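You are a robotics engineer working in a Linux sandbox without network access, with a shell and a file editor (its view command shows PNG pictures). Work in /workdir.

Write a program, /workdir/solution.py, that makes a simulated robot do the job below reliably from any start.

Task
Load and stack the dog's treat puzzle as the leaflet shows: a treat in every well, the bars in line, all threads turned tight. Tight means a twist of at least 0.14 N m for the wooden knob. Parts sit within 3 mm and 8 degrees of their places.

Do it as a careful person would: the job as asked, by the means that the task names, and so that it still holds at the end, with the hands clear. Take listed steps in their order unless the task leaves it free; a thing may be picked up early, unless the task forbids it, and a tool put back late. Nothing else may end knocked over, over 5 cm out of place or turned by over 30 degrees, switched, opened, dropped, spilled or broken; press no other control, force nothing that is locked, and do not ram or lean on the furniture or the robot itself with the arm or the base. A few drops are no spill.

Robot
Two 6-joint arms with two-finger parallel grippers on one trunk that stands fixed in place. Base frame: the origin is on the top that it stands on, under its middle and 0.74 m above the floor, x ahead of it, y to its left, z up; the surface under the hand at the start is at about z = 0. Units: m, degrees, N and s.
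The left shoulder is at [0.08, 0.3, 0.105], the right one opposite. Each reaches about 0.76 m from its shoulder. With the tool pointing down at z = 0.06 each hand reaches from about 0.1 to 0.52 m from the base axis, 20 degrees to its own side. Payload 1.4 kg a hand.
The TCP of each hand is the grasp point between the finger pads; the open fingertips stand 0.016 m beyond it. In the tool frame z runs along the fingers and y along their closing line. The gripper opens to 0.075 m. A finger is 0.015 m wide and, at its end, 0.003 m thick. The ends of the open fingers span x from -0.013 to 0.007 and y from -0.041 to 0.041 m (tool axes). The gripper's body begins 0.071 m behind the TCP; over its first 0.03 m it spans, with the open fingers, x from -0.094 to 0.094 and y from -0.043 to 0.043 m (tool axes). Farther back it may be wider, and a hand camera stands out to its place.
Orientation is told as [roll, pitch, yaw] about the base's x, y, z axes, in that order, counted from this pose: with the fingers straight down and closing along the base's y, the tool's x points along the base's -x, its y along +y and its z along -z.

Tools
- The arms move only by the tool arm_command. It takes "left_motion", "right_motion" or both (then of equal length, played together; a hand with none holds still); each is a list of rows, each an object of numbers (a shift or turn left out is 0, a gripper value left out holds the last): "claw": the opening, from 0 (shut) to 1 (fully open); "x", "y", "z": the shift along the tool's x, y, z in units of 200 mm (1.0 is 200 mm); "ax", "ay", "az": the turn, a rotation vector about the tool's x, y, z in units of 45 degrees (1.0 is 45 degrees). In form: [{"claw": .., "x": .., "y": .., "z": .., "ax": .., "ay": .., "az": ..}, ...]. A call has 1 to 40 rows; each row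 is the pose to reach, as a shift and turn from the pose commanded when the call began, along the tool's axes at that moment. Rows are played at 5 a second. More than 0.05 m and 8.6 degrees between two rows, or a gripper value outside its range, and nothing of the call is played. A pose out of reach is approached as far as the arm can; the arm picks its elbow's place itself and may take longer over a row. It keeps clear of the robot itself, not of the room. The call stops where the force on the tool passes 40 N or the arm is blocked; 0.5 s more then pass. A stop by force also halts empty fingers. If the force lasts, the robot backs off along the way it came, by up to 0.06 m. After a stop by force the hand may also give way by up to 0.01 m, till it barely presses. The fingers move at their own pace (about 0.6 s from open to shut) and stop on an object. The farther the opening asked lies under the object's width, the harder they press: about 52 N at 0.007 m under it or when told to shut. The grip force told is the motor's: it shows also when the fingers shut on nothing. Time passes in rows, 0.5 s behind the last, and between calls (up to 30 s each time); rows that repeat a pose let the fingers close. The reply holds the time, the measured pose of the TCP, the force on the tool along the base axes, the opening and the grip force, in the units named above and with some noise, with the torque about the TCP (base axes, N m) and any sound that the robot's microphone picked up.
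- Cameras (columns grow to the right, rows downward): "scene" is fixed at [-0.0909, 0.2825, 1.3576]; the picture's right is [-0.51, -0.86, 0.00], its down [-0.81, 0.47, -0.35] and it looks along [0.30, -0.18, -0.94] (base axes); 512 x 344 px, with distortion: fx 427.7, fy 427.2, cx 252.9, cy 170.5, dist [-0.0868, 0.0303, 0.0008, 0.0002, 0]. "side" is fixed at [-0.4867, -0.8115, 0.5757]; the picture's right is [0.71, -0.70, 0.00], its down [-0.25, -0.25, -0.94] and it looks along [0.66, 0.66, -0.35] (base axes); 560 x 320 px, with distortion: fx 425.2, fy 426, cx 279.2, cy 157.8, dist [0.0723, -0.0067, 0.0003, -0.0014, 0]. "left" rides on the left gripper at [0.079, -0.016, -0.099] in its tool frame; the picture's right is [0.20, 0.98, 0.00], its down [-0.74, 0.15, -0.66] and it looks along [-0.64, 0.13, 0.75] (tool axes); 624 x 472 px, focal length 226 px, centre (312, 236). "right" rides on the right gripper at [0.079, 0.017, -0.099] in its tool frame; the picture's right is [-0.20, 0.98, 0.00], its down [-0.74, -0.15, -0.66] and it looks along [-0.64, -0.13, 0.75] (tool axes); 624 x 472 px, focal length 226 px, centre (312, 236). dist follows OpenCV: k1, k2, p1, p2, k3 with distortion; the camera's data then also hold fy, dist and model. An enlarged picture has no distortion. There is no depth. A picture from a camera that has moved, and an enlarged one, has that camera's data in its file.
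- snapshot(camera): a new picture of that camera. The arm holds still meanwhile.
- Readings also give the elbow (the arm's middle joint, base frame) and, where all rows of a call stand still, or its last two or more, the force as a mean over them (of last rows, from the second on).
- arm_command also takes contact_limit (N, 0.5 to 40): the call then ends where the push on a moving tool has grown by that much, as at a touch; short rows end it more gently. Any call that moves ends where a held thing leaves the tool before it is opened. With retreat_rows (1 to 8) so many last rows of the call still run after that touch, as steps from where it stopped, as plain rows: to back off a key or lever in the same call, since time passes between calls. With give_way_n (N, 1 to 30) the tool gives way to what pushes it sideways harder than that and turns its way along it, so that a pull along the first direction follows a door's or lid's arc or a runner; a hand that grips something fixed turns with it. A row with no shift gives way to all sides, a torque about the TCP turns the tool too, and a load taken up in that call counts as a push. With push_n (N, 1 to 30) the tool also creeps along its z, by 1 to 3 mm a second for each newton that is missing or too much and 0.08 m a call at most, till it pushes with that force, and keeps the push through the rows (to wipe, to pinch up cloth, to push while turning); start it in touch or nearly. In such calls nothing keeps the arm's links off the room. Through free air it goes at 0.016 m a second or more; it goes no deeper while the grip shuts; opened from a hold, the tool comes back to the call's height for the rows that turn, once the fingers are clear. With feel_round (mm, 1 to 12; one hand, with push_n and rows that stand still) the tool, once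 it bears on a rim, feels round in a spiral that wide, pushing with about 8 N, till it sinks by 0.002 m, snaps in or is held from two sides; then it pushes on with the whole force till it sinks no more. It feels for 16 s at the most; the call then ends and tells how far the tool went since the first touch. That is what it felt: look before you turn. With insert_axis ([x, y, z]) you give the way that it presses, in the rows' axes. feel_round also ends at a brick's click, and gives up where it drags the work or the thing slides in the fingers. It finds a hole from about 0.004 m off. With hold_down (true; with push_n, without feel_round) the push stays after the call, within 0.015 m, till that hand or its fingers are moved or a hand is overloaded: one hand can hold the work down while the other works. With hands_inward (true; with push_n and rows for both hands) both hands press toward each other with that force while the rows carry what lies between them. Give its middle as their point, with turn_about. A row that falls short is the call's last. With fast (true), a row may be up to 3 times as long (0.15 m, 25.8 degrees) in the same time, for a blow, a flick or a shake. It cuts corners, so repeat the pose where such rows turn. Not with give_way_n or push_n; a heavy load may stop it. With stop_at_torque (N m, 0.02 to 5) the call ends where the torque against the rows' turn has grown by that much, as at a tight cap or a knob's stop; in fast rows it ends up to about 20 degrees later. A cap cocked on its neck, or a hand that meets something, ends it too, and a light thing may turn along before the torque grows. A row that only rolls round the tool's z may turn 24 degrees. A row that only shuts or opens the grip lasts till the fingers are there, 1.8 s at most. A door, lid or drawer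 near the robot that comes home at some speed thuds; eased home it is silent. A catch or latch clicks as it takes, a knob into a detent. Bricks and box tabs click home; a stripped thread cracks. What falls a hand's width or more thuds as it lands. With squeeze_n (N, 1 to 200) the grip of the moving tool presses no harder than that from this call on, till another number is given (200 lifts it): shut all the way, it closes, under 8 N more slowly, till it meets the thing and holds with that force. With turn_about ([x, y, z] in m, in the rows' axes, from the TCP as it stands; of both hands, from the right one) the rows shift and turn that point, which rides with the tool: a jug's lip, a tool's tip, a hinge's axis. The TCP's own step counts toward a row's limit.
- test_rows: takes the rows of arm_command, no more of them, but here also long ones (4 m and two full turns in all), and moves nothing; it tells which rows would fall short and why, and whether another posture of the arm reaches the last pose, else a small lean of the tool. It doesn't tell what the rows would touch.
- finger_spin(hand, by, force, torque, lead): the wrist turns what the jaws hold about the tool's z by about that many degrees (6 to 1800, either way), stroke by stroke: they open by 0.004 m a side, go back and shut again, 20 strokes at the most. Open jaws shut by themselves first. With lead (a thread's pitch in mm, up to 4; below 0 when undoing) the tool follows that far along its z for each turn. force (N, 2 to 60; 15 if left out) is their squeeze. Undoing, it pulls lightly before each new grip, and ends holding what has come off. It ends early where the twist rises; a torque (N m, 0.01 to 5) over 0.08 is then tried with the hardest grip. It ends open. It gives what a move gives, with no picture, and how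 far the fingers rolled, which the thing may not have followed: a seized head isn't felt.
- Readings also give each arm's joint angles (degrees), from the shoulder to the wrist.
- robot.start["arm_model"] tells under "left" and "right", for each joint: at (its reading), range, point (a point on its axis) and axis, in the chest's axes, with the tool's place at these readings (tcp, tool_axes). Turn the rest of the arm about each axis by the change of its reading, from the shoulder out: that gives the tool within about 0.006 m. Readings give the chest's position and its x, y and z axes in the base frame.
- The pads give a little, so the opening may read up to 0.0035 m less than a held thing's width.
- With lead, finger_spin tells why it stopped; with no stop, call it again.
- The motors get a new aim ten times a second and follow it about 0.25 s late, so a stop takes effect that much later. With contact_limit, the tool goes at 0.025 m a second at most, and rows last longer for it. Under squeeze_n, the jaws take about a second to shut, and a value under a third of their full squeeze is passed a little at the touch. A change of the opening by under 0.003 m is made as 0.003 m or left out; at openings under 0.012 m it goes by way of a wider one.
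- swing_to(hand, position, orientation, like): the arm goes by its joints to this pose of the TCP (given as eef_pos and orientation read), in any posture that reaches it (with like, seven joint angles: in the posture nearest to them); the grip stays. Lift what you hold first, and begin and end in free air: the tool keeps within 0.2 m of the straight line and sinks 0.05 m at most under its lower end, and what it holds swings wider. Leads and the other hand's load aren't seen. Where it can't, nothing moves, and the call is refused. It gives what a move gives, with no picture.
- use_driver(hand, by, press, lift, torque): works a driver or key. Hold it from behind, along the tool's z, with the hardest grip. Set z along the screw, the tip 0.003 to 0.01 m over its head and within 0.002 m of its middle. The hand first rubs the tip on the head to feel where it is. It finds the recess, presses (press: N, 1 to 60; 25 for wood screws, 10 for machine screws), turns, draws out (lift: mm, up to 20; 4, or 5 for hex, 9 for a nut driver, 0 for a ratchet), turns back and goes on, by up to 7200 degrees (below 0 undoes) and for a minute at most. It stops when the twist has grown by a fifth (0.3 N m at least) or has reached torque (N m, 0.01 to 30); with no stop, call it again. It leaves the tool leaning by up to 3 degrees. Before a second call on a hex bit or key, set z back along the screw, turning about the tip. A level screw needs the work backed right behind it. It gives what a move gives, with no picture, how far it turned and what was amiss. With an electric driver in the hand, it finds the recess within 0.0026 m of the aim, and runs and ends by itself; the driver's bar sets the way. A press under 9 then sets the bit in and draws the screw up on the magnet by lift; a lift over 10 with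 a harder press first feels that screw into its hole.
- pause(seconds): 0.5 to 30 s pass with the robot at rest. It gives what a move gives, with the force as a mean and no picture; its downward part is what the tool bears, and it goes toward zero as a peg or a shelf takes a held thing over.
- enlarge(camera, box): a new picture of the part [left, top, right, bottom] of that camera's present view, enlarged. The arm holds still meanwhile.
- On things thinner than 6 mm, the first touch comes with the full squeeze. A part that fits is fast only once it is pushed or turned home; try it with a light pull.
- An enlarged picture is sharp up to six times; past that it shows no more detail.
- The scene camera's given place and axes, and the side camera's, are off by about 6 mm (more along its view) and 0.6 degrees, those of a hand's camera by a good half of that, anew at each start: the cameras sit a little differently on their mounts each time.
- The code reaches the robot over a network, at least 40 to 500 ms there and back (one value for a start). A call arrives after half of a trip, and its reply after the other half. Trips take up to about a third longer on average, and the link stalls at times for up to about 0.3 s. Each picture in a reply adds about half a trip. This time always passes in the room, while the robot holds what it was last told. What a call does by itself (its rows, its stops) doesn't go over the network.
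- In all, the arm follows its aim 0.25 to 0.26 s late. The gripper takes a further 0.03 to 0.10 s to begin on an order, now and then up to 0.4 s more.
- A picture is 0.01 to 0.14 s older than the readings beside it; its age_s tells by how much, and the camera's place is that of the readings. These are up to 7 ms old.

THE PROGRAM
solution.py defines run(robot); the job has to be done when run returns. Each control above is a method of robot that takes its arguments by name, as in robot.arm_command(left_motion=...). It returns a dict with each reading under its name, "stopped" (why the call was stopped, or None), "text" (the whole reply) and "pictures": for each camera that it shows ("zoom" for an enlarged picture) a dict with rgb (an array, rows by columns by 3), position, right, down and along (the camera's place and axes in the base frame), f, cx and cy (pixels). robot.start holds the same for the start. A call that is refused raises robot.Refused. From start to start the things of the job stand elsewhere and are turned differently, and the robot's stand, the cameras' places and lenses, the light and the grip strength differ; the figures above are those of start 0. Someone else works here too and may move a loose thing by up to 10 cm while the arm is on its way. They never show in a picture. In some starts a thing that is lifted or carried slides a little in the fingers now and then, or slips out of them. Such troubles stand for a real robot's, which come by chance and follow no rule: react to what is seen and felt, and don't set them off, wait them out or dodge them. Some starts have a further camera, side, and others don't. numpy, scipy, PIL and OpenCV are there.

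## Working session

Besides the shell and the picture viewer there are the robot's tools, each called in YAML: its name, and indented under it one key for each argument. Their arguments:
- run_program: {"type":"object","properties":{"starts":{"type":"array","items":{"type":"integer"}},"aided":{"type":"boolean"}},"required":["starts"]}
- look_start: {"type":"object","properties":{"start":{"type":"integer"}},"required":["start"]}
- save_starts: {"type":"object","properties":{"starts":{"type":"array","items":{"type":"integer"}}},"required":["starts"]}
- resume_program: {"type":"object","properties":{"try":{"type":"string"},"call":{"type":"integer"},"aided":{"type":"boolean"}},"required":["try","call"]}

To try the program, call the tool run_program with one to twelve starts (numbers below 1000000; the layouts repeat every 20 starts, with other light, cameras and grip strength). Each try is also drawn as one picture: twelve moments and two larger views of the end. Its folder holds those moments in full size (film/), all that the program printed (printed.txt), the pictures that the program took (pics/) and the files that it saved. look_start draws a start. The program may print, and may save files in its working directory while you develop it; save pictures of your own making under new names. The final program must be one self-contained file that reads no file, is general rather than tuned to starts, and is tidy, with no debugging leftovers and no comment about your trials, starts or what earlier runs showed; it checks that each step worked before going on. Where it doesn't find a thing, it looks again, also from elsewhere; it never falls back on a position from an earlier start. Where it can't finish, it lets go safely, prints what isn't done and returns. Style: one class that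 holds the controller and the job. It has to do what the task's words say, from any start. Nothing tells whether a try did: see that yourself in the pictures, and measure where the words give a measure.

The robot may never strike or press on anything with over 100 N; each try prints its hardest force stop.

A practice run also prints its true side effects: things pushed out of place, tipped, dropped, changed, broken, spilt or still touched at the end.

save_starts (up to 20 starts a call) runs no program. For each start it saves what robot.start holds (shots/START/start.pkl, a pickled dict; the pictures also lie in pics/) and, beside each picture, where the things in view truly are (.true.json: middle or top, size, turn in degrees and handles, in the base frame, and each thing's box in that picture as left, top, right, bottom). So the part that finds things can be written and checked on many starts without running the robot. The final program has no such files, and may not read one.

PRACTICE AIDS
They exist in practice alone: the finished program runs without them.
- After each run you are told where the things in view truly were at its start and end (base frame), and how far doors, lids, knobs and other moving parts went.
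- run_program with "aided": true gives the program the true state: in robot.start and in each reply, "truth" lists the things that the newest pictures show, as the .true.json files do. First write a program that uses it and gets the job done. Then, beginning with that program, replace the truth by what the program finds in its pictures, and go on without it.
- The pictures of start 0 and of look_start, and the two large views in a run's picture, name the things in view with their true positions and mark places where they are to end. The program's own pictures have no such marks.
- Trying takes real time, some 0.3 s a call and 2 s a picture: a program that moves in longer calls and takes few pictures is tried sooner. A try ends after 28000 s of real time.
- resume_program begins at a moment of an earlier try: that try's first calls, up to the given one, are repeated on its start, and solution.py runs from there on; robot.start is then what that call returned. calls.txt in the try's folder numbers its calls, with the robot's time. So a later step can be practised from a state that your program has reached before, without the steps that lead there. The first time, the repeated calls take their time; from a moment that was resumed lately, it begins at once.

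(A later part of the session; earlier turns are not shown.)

View /workdir/view/scenes0.png

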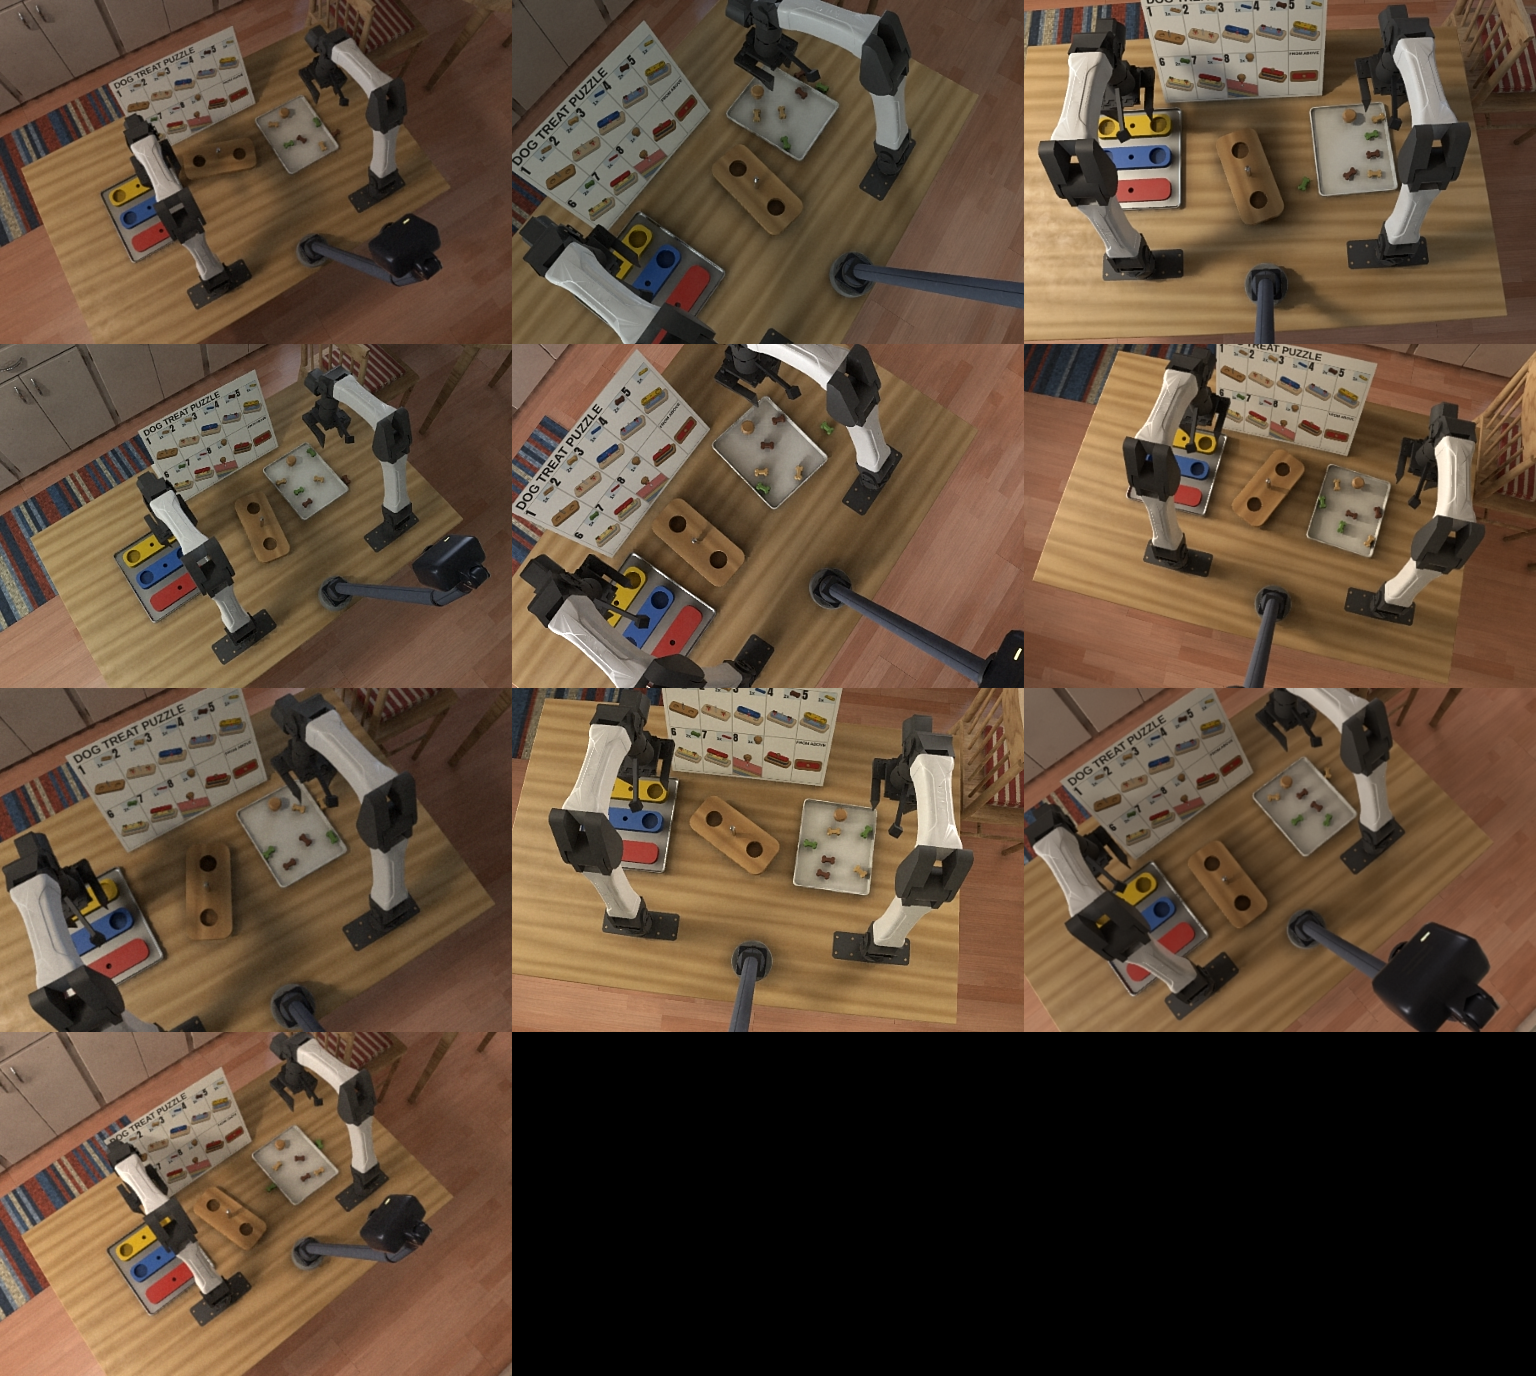

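View /workdir/view/scenes1.png

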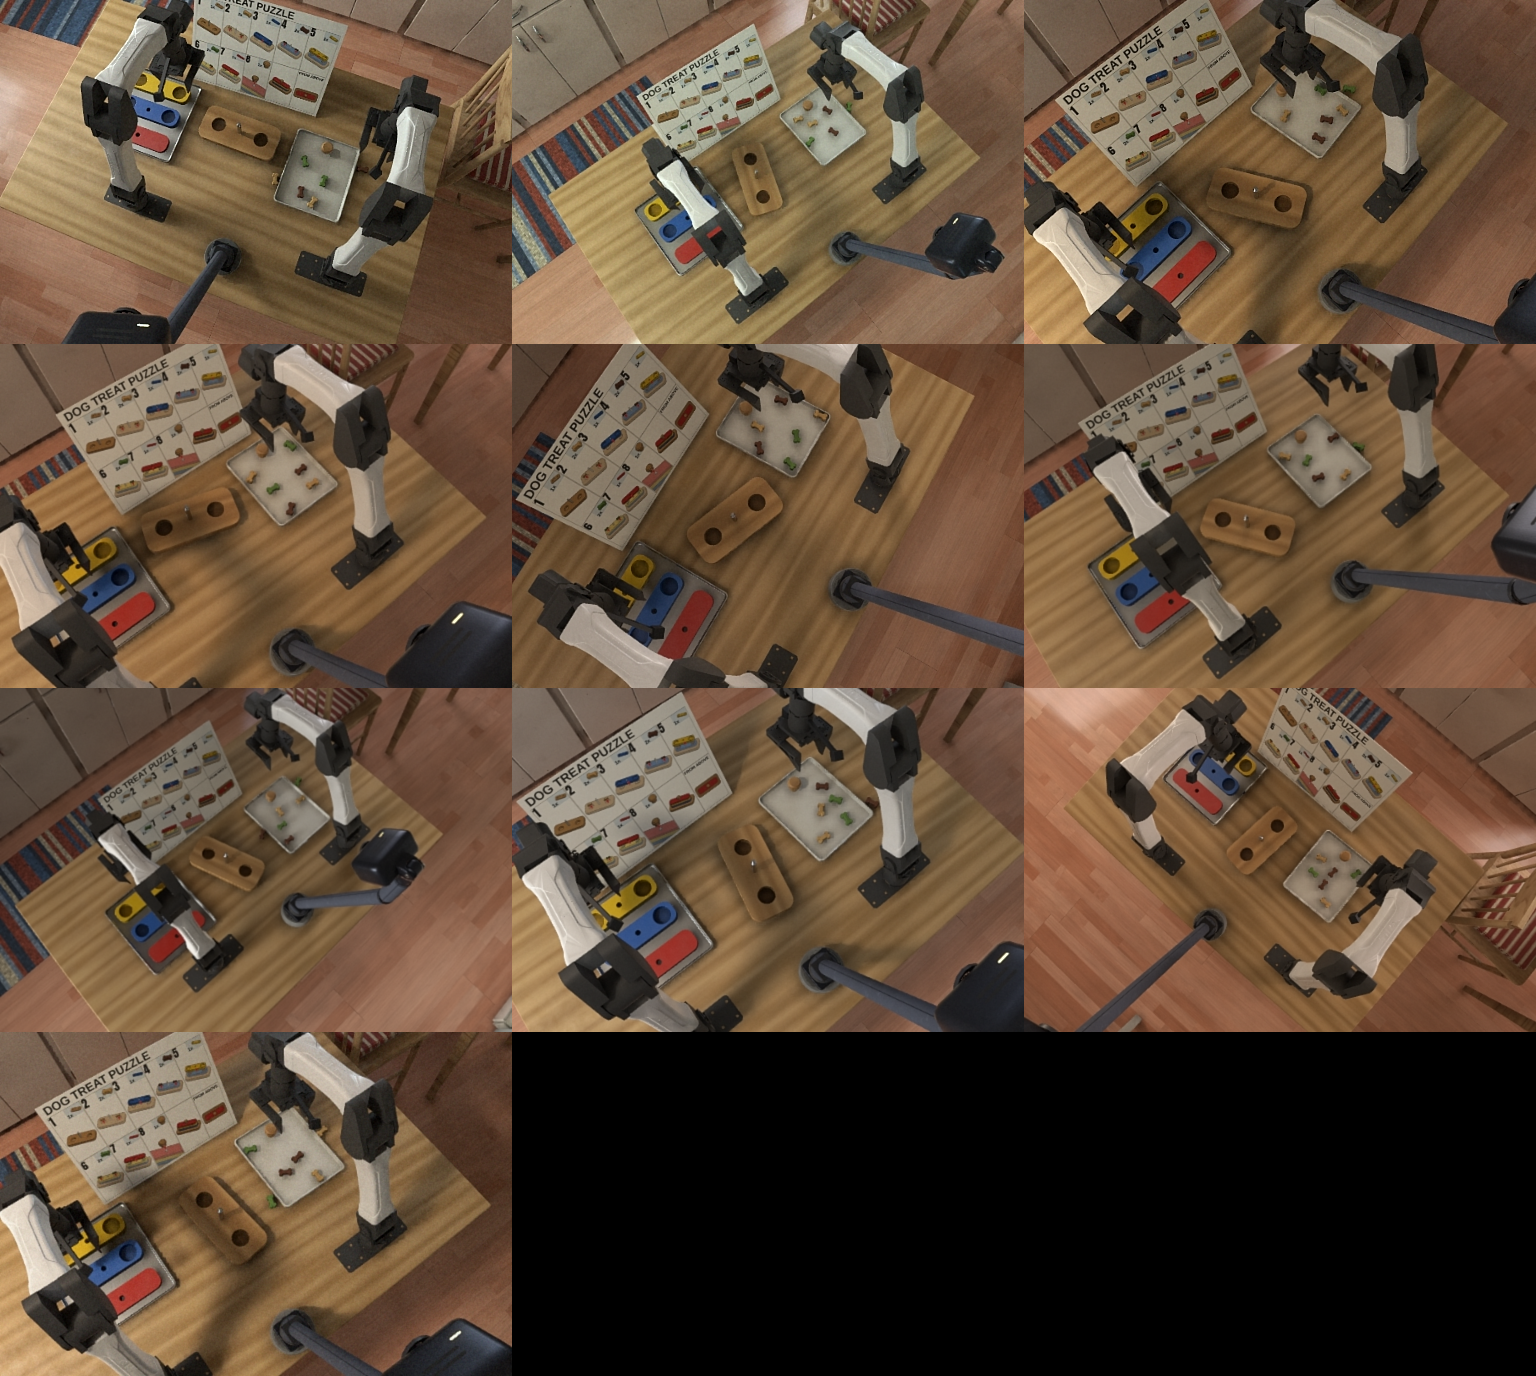

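```bash
cd /workdir && cat > solution.py <<'EOF'
import numpy as np, cv2, pickle
def proj(p, X):
    X=np.atleast_2d(X)-p['position']
    x=X@p['right']/(X@p['along']); y=X@p['down']/(X@p['along'])
    d=p.get('dist')
    if d is not None:
        r2=x*x+y*y; k=1+d[0]*r2+d[1]*r2*r2
        x,y=x*k,y*k
    return np.c_[p['cx']+p['f']*x,p['cy']+p.get('fy',p['f'])*y]
def run(robot):
    s=robot.start
    print([a for a in dir(robot) if not a.startswith('__')])
    print(s['truth'])
    sc=s['pictures']['scene']
    for X,h in [((0.63,0.02,0.13),60),((0.63,-0.18,0.13),60),((0.57,0.0,0.06),42),((0.57,-0.17,0.06),42),((0.403,-0.006,0.03),60),((0.403,-0.006,0.06),42),((0.37,-0.275,0.01),60)]:
        u,v=proj(sc,np.array(X))[0]
        r=robot.enlarge(camera='scene',box=[int(u-h),int(v-h*.75),int(u+h),int(v+h*.75)])
        print(r['text']); print({k:(v if k!='rgb' else v.shape) for k,v in r['pictures']['zoom'].items()}, list(r['pictures']))
EOF
```

```text
(no output)
```

run_program:
  starts: [13]
  aided: true

```text
start 13: the program ran to its end; ended at 3 s after 7 calls; force stops 0; side effects: none; picture: runs/002_start13/film.png
truly, at the start (base frame, m): treat puzzle base middle [0.403, -0.006, 0.049], turned -106.0 degrees; beige dog treat middle [0.41, -0.205, 0.011], turned -64.0 degrees; beige dog treat middle [0.296, -0.321, 0.011], turned -95.0 degrees; blue treat bar middle [0.38, 0.28, 0.015], turned -90.0 degrees; brown dog treat middle [0.275, -0.228, 0.011], turned 126.0 degrees; brown dog treat middle [0.348, -0.325, 0.011], turned -86.0 degrees; yellow treat bar middle [0.465, 0.28, 0.015], turned -90.0 degrees; green dog treat middle [0.348, -0.229, 0.011], turned -95.0 degrees; green dog treat middle [0.424, -0.351, 0.011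], turned 14.0 degrees; red cover bar middle [0.295, 0.28, 0.011], turned -90.0 degrees; wooden knob middle [0.452, -0.275, 0.02], turned 90.0 degrees; puzzle parts tray middle [0.38, 0.28, 0.007], turned -90.0 degrees; dog treat tray middle [0.37, -0.275, 0.007], turned -90.0 degrees; leaflet middle [0.623, -0.086, 0.133], turned -91.0 degrees
truly, at the end (base frame, m): treat puzzle base middle [0.403, -0.006, 0.049], turned -106.0 degrees; beige dog treat middle [0.41, -0.205, 0.011], turned -64.0 degrees; beige dog treat middle [0.296, -0.321, 0.011], turned -95.0 degrees; blue treat bar middle [0.38, 0.28, 0.015], turned -90.0 degrees; brown dog treat middle [0.275, -0.228, 0.011], turned 126.0 degrees; brown dog treat middle [0.348, -0.325, 0.011], turned -86.0 degrees; yellow treat bar middle [0.465, 0.28, 0.015], turned -90.0 degrees; green dog treat middle [0.348, -0.229, 0.011], turned -95.0 degrees; green dog treat middle [0.424, -0.351, 0.011], turned 14.0 degrees; red cover bar middle [0.295, 0.28, 0.011], turned -90.0 degrees; wooden knob middle [0.452, -0.275, 0.02], turned 90.0 degrees; puzzle parts tray middle [0.38, 0.28, 0.007], turned -90.0 degrees; dog treat tray middle [0.37, -0.275, 0.007], turned -90.0 degrees; leaflet middle [0.623, -0.086, 0.133], turned -91.0 degrees
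[0.0, 0.014]}, {'name': 'dog treat tray', 'centre': [0.37, -0.275, 0.007], 'size': [0.2, 0.24, 0.014], 'yaw': -90.0, 'tilt': 0, 'foot_top_z': [0.0, 0.014]}, {'name': 'leaflet', 'centre': [0.623, -0.086, 0.133], 'size': [0.42, 0.193, 0.265], 'yaw': -91.0, 'tilt': 0, 'foot_top_z': [0.0, 0.265]}]
3.72 times; it has an f, cx and cy of its own
{'position': array([-0.028 ,  0.1513,  1.0026]), 'right': array([-0.6028, -0.7979,  0.    ]), 'down': array([-0.7245,  0.5473, -0.419 ]), 'along': array([ 0.3343, -0.2525, -0.908 ]), 'f': 1593.1, 'cx': 706.4, 'cy': 455.7, 'age_s': 0.066, 'rgb': (346, 512, 3)} ['zoom']
3.72 times; it has an f, cx and cy of its own
{'position': array([-0.028 ,  0.1513,  1.0026]), 'right': array([-0.6028, -0.7979,  0.    ]), 'down': array([-0.7245,  0.5473, -0.419 ]), 'along': array([ 0.3343, -0.2525, -0.908 ]), 'f': 1591.7, 'cx': 452.8, 'cy': 601.5, 'age_s': 0.104, 'rgb': (346, 512, 3)} ['zoom']
5.40 times; it has an f, cx and cy of its own
{'position': array([-0.028 ,  0.1513,  1.0026]), 'right': array([-0.6028, -0.7979,  0.    ]), 'down': array([-0.7245,  0.5473, -0.419 ]), 'along': array([ 0.3343, -0.2525, -0.908 ]), 'f': 2308.2, 'cx': 767.2, 'cy': 435.0, 'age_s': 0.096, 'rgb': (346, 512, 3)} ['zoom']
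5.39 times; it has an f, cx and cy of its own
{'position': array([-0.028 ,  0.1513,  1.0026]), 'right': array([-0.6028, -0.7979,  0.    ]), 'down': array([-0.7245,  0.5473, -0.419 ]), 'along': array([ 0.3343, -0.2525, -0.908 ]), 'f': 2305.2, 'cx': 472.9, 'cy': 613.2, 'age_s': 0.087, 'rgb': (346, 512, 3)} ['zoom']
3.81 times; it has an f, cx and cy of its own
{'position': array([-0.028 ,  0.1513,  1.0026]), 'right': array([-0.6028, -0.7979,  0.    ]), 'down': array([-0.7245,  0.5473, -0.419 ]), 'along': array([ 0.3343, -0.2525, -0.908 ]), 'f': 1629.0, 'cx': 462.7, 'cy': 159.3, 'age_s': 0.059, 'rgb': (346, 512, 3)} ['zoom']
5.45 times; it has an f, cx and cy of its own
{'position': array([-0.028 ,  0.1513,  1.0026]), 'right': array([-0.6028, -0.7979,  0.    ]), 'down': array([-0.7245,  0.5473, -0.419 ]), 'along': array([ 0.3343, -0.2525, -0.908 ]), 'f': 2329.9, 'cx': 561.7, 'cy': 183.8, 'age_s': 0.097, 'rgb': (346, 512, 3)} ['zoom']
3.81 times; it has an f, cx and cy of its own
{'position': array([-0.028 ,  0.1513,  1.0026]), 'right': array([-0.6028, -0.7979,  0.    ]), 'down': array([-0.7245,  0.5473, -0.419 ]), 'along': array([ 0.3343, -0.2525, -0.908 ]), 'f': 1627.4, 'cx': 113.3, 'cy': 328.4, 'age_s': 0.069, 'rgb': (346, 512, 3)} ['zoom']
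```

```bash
cd /workdir && ls -R runs/002_start13 | head -60; head -c 600 runs/002_start13/printed.txt; cat runs/002_start13/calls.txt; cat > mont.py <<'EOF'
import sys
from PIL import Image
def mont(files,out,cols=3,scale=1.0):
    ims=[Image.open(f).convert('RGB') for f in files]
    ims=[i.resize((int(i.width*scale),int(i.height*scale)),Image.LANCZOS) for i in ims]
    w=max(i.width for i in ims);h=max(i.height for i in ims)
    W=Image.new('RGB',(w*min(cols,len(ims)),h*((len(ims)+cols-1)//cols)))
    for k,i in enumerate(ims): W.paste(i,((k%cols)*w,(k//cols)*h))
    W.save(out)
if __name__=='__main__':
    mont(sys.argv[4:],sys.argv[1],int(sys.argv[2]),float(sys.argv[3]))
EOF
python3 mont.py view/a.png 2 1.5 $(ls runs/002_start13/pics/*zoom*.png | head -4); python3 mont.py view/b.png 2 1.5 $(ls runs/002_start13/pics/*zoom*.png | tail -3)
```

```text
runs/002_start13:
calls.txt
film
film.png
pics
printed.txt
solution.py

runs/002_start13/film:
00_0s.png
01_0s.png
02_0s.png
03_0s.png
04_0s.png
05_0s.png
06_3s.png
07_3s.png
08_3s.png
09_3s.png
10_3s.png
11_3s.png

runs/002_start13/pics:
000_left.json
000_left.png
000_right.json
000_right.png
000_scene.json
000_scene.png
000_side.json
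000_side.png
001_zoom.json
001_zoom.png
002_zoom.json
002_zoom.png
003_zoom.json
003_zoom.png
004_zoom.json
004_zoom.png
005_zoom.json
005_zoom.png
006_zoom.json
006_zoom.png
007_zoom.json
007_zoom.png
['Refused', '_answer', '_n', 'start']
[{'name': 'treat puzzle base', 'centre': [0.403, -0.006, 0.049], 'size': [0.24, 0.11, 0.099], 'yaw': -106.0, 'tilt': 0, 'foot_top_z': [0.0, 0.099]}, {'name': 'beige dog treat', 'centre': [0.41, -0.205, 0.011], 'size': [0.035, 0.02, 0.013], 'yaw': -64.0, 'tilt': 0, 'foot_top_z': [0.004, 0.017]}, {'name': 'beige dog treat', 'centre': [0.296, -0.321, 0.011], 'size': [0.035, 0.02, 0.013], 'yaw': -95.0, 'tilt': 0, 'foot_top_z': [0.004, 0.017]}, {'name': 'blue treat bar', 'centre': [0.38, 0.28, 0.015], 'size': [0.2, 0.056, 0.022], 'yaw': -90.0, 'tilt': 0, 'foot_1 0.2 s enlarge
2 0.5 s enlarge
3 0.9 s enlarge
4 1.3 s enlarge
5 1.7 s enlarge
6 2.1 s enlarge
7 2.4 s enlarge
```

View /workdir/view/a.png

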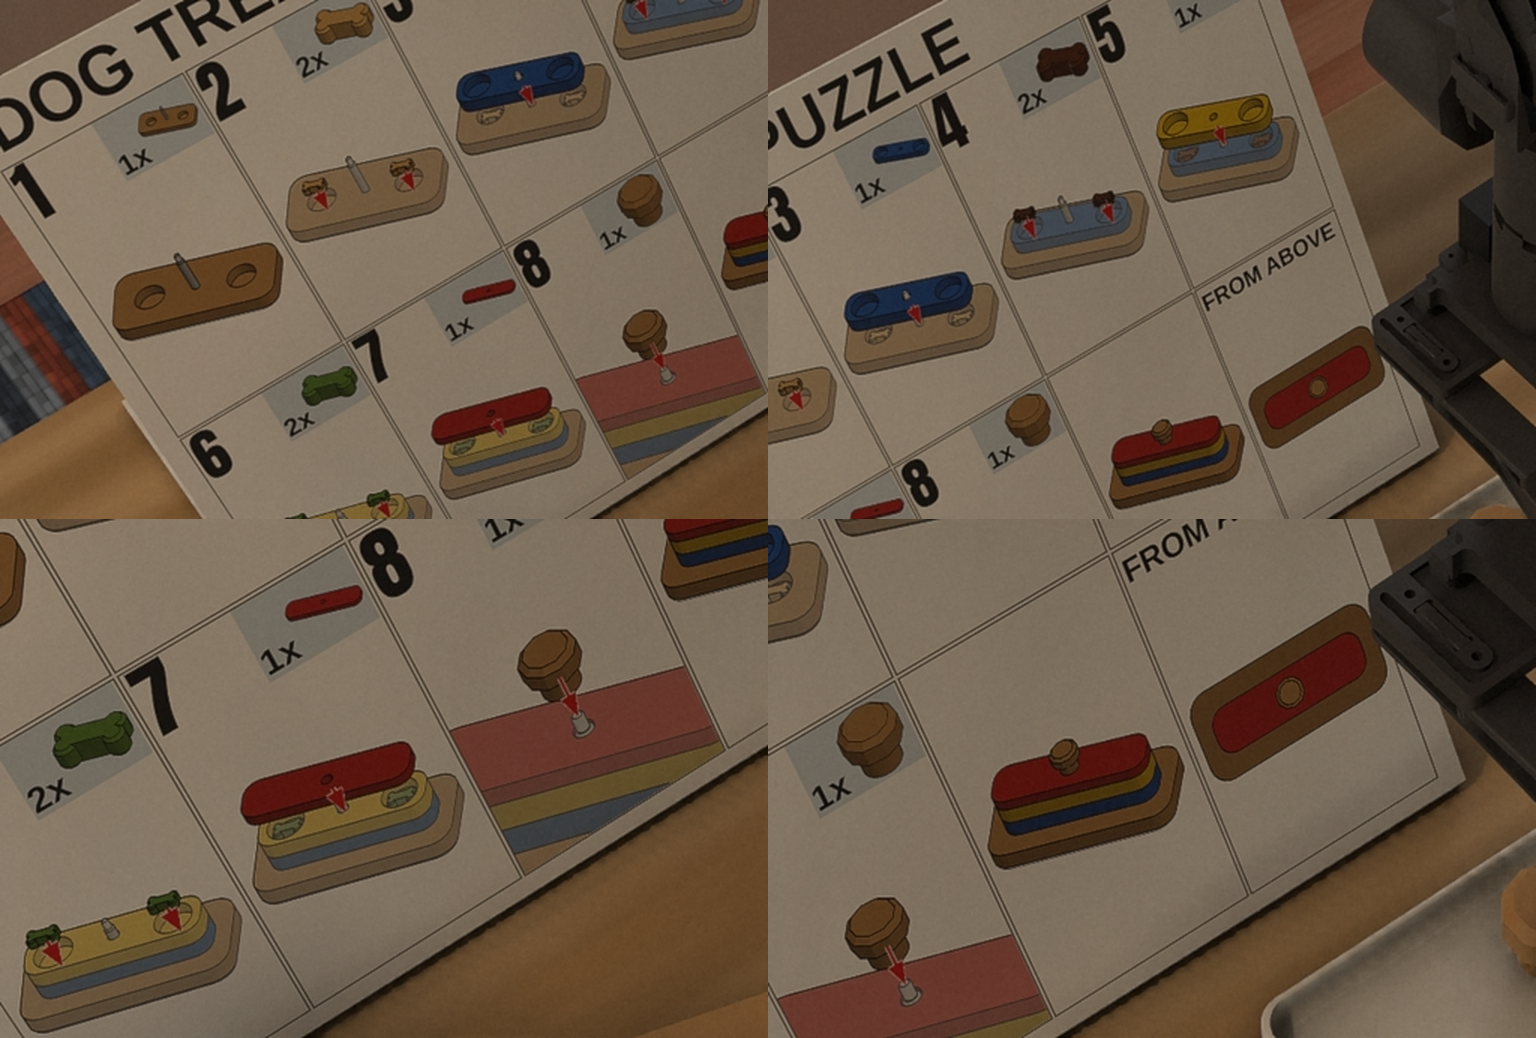

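View /workdir/view/b.png

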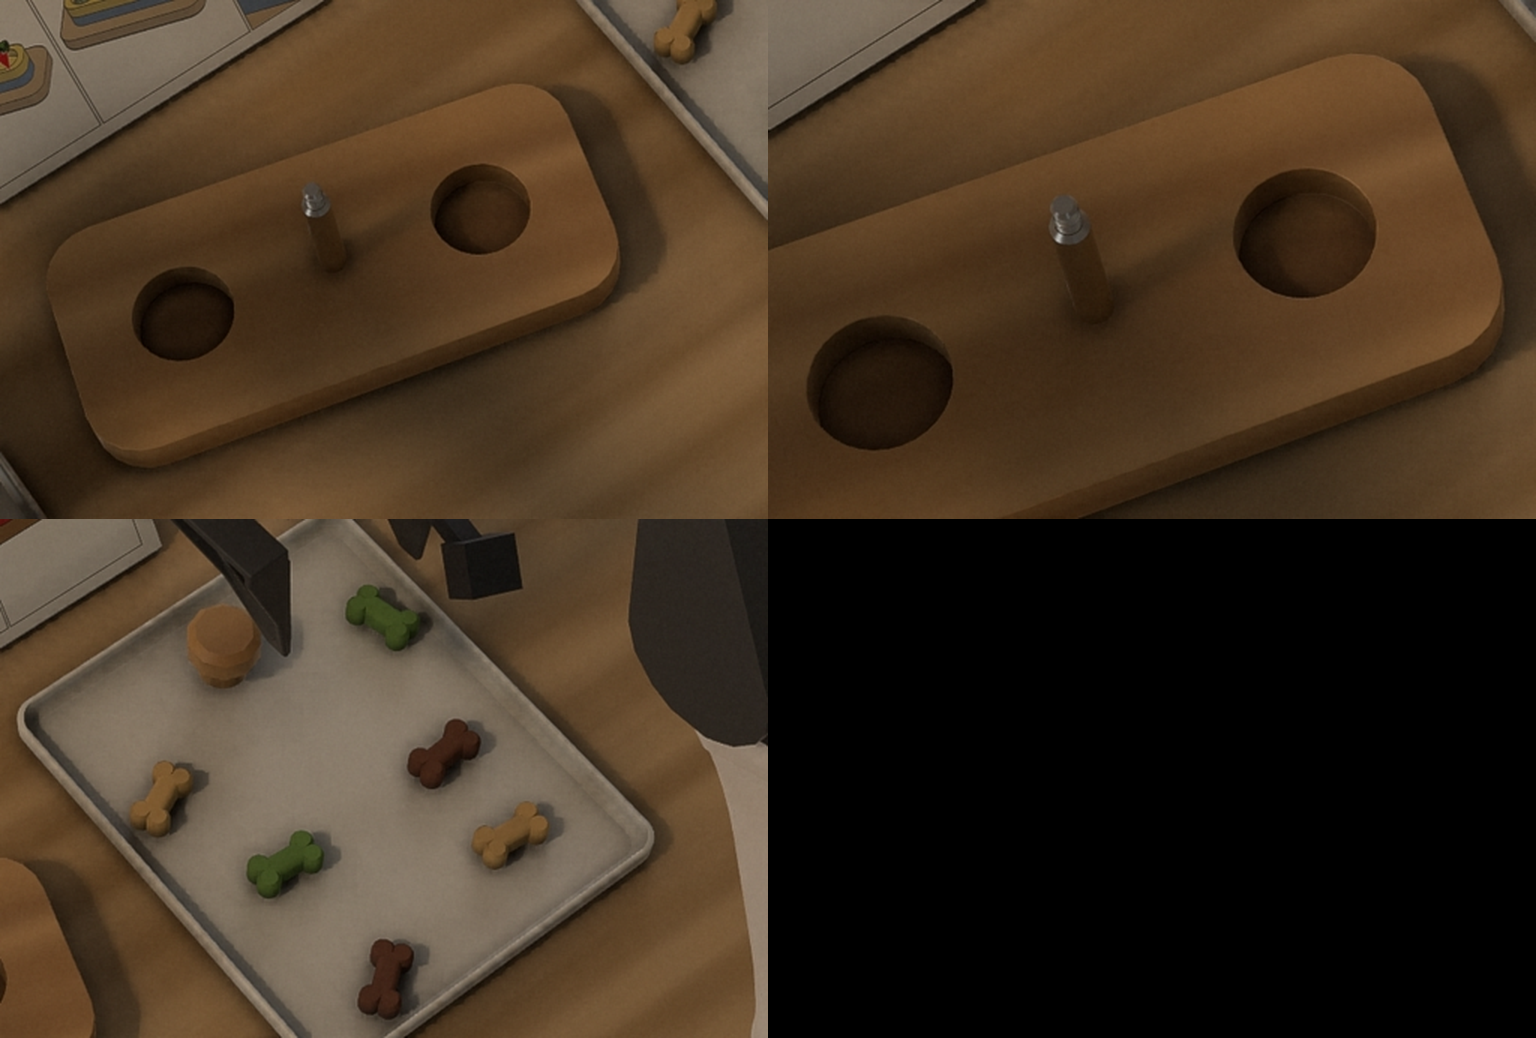

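```bash
cd /workdir && mkdir -p dev && cat > dev/base.py <<'EOF'
import numpy as np, cv2, pickle, time, os
from scipy.spatial.transform import Rotation as Rot
DOWN=np.diag([-1.,1.,-1.])
def ori(rpy): return Rot.from_euler('xyz',rpy,degrees=True).as_matrix()@DOWN
class Dev:
    def __init__(s,robot):
        s.robot=robot; s.last=robot.start; s.log=[('start',{},s.strip(robot.start))]
        s.cmd={h:s.pose(h) for h in ('left','right')}
    def strip(s,r):
        r=dict(r); r['pictures']={c:{k:v for k,v in p.items() if k!='rgb'} for c,p in r.get('pictures',{}).items()}; return r
    def call(s,name,**kw):
        r=getattr(s.robot,name)(**kw)
        if 'left_eef_pos' in r: s.last=r
        s.log.append((name,kw,s.strip(r)))
        return r
    def pose(s,h): return np.array(s.last[h+'_eef_pos']),ori(s.last[h+'_orientation'])
    def rows(s,h,p,R,claw=None,step=0.03,ang=7,n=1,hold=0):
        p0,R0=s.cmd[h]
        d=R0.T@(np.array(p)-p0); w=Rot.from_matrix(R0.T@R).as_rotvec(degrees=True)
        n=int(max(n,np.ceil(np.linalg.norm(d)/step),np.ceil(np.linalg.norm(w)/ang)))
        out=[]
        for i in list(range(1,n+1))+[n]*hold:
            t=i/n; r=dict(zip(('x','y','z','ax','ay','az'),map(float,np.r_[d*t/.2,w*t/45])))
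            if claw is not None: r['claw']=claw
            out.append(r)
        s.cmd[h]=(np.array(p,float),R)
        return out
    def go(s,h,p,rpy,extra={},**kw):
        R=ori(rpy) if np.ndim(rpy)==1 else rpy
        r=s.call('arm_command',**{h+'_motion':s.rows(h,p,R,**kw)},**extra)
        q,Q=s.pose(h)
        print(len(s.log)-1,h,np.round(p,4),'err mm',np.round((q-p)*1e3,1),'deg',np.round(Rot.from_matrix(Q@R.T).as_rotvec(degrees=True),1),'F',r[h+'_force'],r[h+'_joint angles'],r[h+'_opening'],r['stopped'])
        return r
    def snap(s,c): return s.call('snapshot',camera=c)
    def save(s): pickle.dump(s.log,open('log.pkl','wb'))
EOF
cat > dev/e1.py <<'EOF'
def run(robot):
    d=Dev(robot)
    print(os.getcwd(),os.listdir('.'))
    t=time.time()
    r=d.go('right',[0.36,-0.2,0.17],[0,0,30]); print(r['text'],list(r['pictures']),time.time()-t)
    print({k:v for k,v in r.items() if k not in('text','pictures','truth')})
    r=d.snap('right'); print(r['text'],list(r),time.time()-t)
    P=np.array([0.345,0.02,0.14])
    d.go('right',P,[0,0,68]); d.snap('right')
    for ax in range(3):
        for k in [1,2,3,4,6,10,9,8,7,6,4,0]:
            e=np.zeros(3); e[ax]=k*1e-3
            d.go('right',P+e,[0,0,68])
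            if k in (2,4,10,8,6,0): d.snap('right')
    for c in (0.75,0.5,0.25,0.0):
        d.go('right',P,[0,0,68],claw=c); d.snap('right')
    d.go('left',[0.40,0.28,0.1],[0,0,-90]); d.snap('left')
    d.go('left',[0.38,0.28,0.06],[0,0,-90]); d.snap('left')
    d.save()
    print(time.time()-t)
EOF
cat dev/base.py dev/e1.py > solution.py
```

```text
(no output)
```

run_program:
  starts: [14]
  aided: true

```text
start 14: the program ran to its end; ended at 70 s after 76 calls; force stops 0; side effects: none; picture: runs/003_start14/film.png
truly, at the start (base frame, m): treat puzzle base middle [0.326, -0.008, 0.049], turned 68.0 degrees; beige dog treat middle [0.403, -0.251, 0.011], turned 0.0 degrees; beige dog treat middle [0.276, -0.359, 0.011], turned 4.0 degrees; blue treat bar middle [0.38, 0.28, 0.015], turned -90.0 degrees; brown dog treat middle [0.37, -0.202, 0.011], turned 134.0 degrees; brown dog treat middle [0.387, -0.346, 0.011], turned -168.0 degrees; yellow treat bar middle [0.465, 0.28, 0.015], turned -90.0 degrees; green dog treat middle [0.303, -0.278, 0.011], turned 129.0 degrees; green dog treat middle [0.281, -0.205, 0.011], turned 163.0 degrees; red cover bar middle [0.295, 0.28, 0.011], turned -90.0 degrees; wooden knob middle [0.452, -0.275, 0.02], turned 90.0 degrees; puzzle parts tray middle [0.38, 0.28, 0.007], turned -90.0 degrees; dog treat tray middle [0.37, -0.275, 0.007], turned -90.0 degrees; perch tray middle [0.3, 0.42, -0.188], turned -90.0 degrees; leaflet middle [0.63, -0.01, 0.133], turned -90.0 degrees; ice pop stand middle [0.595, 0.43, -0.171], turned -90.0 degrees
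truly, at the end (base frame, m): treat puzzle base middle [0.326, -0.008, 0.049], turned 68.0 degrees; beige dog treat middle [0.403, -0.251, 0.011], turned 0.0 degrees; beige dog treat middle [0.276, -0.359, 0.011], turned 4.0 degrees; blue treat bar middle [0.38, 0.28, 0.015], turned -90.0 degrees; brown dog treat middle [0.37, -0.202, 0.011], turned 134.0 degrees; brown dog treat middle [0.387, -0.346, 0.011], turned -168.0 degrees; yellow treat bar middle [0.465, 0.28, 0.015], turned -90.0 degrees; green dog treat middle [0.303, -0.278, 0.011], turned 129.0 degrees; green dog treat middle [0.281, -0.205, 0.011], turned 163.0 degrees; red cover bar middle [0.295, 0.28, 0.011], turned -90.0 degrees; wooden knob middle [0.452, -0.275, 0.02], turned 90.0 degrees; puzzle parts tray middle [0.38, 0.28, 0.007], turned -90.0 degrees; dog treat tray middle [0.37, -0.275, 0.007], turned -90.0 degrees; leaflet middle [0.63, -0.01, 0.133], turned -90.0 degrees; perch tray middle [0.3, 0.42, -0.188], turned -90.0 degrees; ice pop stand middle [0.595, 0.43, -0.171], turned -90.0 degrees
5 None
48 right [0.345 0.02  0.143] err mm [  14.2 -136.5    3.5] deg [  0.2  -0.  -25.2] F [1.2, 0.5, -0.8] [32.7, 28.6, 0.0, 63.7, 87.6, 89.9, -10.1] 0.075 None
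49 right [0.345 0.02  0.144] err mm [  14.3 -136.5    2.5] deg [  0.2  -0.  -25.2] F [1.3, 1.5, 0.4] [32.7, 28.6, 0.0, 63.7, 87.5, 89.9, -10.1] 0.075 None
51 right [0.345 0.02  0.146] err mm [  14.2 -136.8    0.6] deg [  0.1   0.  -25.2] F [1.0, 0.4, -0.2] [32.7, 28.6, 0.0, 63.7, 87.6, 89.9, -10.1] 0.075 None
53 right [0.345 0.02  0.15 ] err mm [  14.3 -136.8   -3.4] deg [  0.1   0.  -25.2] F [-0.1, -0.1, -0.9] [32.7, 28.6, 0.0, 63.7, 87.6, 89.9, -10.1] 0.075 None
55 right [0.345 0.02  0.149] err mm [  14.3 -136.5   -2.5] deg [  0.1   0.  -25.2] F [0.7, 0.9, -0.3] [32.7, 28.6, 0.0, 63.7, 87.6, 89.9, -10.1] 0.075 None
56 right [0.345 0.02  0.148] err mm [  14.5 -136.6   -1.5] deg [  0.2  -0.  -25.2] F [0.8, 0.8, 0.4] [32.7, 28.6, 0.0, 63.7, 87.5, 89.9, -10.1] 0.075 None
58 right [0.345 0.02  0.147] err mm [ 1.440e+01 -1.368e+02 -1.000e-01] deg [  0.3  -0.1 -25.2] F [1.1, 1.9, 0.1] [32.7, 28.5, 0.0, 63.8, 87.4, 89.9, -10.1] 0.075 None
59 right [0.345 0.02  0.146] err mm [  13.7 -137.    -0.5] deg [  0.3  -0.1 -25.2] F [5.6, 2.9, 2.9] [32.7, 28.3, 0.0, 64.4, 87.1, 89.9, -10.1] 0.075 None
61 right [0.345 0.02  0.144] err mm [  13.6 -137.1   -0. ] deg [  0.1   0.  -25.2] F [3.4, 1.4, 1.0] [32.7, 28.3, 0.0, 64.7, 86.8, 89.9, -10.1] 0.075 None
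63 right [0.345 0.02  0.14 ] err mm [  13.9 -137.     0. ] deg [  0.2  -0.  -25.2] F [4.0, 3.0, 1.2] [32.7, 28.1, 0.0, 65.9, 85.8, 89.9, -10.1] 0.075 None
65 right [0.345 0.02  0.14 ] err mm [  13.6 -136.8   -0.5] deg [  0.4  -0.1 -25.2] F [3.8, 2.5, 0.7] [32.7, 27.8, 0.0, 66.5, 85.4, 89.8, -10.1] 0.0561 None
67 right [0.345 0.02  0.14 ] err mm [  13.5 -136.9   -0.4] deg [  0.3  -0.1 -25.2] F [1.2, 0.4, -0.4] [32.7, 27.9, 0.0, 66.4, 85.4, 89.8, -10.1] 0.038 None
69 right [0.345 0.02  0.14 ] err mm [  13.9 -136.6   -0.2] deg [  0.5  -0.3 -25.2] F [2.9, 1.5, 2.9] [32.7, 27.6, 0.0, 66.6, 85.1, 89.8, -10.1] 0.0189 None
71 right [0.345 0.02  0.14 ] err mm [  13.9 -136.7   -0.2] deg [  0.6  -0.3 -25.2] F [1.8, 1.7, -0.3] [32.7, 27.7, 0.0, 66.6, 85.1, 89.8, -10.1] 0.0 None
73 left [0.4  0.28 0.1 ] err mm [ 0.2  0.2 -2.4] deg [0.2 0.5 0.6] F [4.2, -0.8, 1.3] [10.7, 17.0, 0.0, 91.2, 72.3, 90.1, -78.7] 0.075 None
75 left [0.38 0.28 0.06] err mm [ 2.1  0.7 -0.8] deg [-0.   0.4  0.2] F [5.0, -0.7, -0.3] [11.1, 14.3, 0.0, 103.6, 62.5, 90.0, -78.7] 0.075 None
63.97636604309082
```

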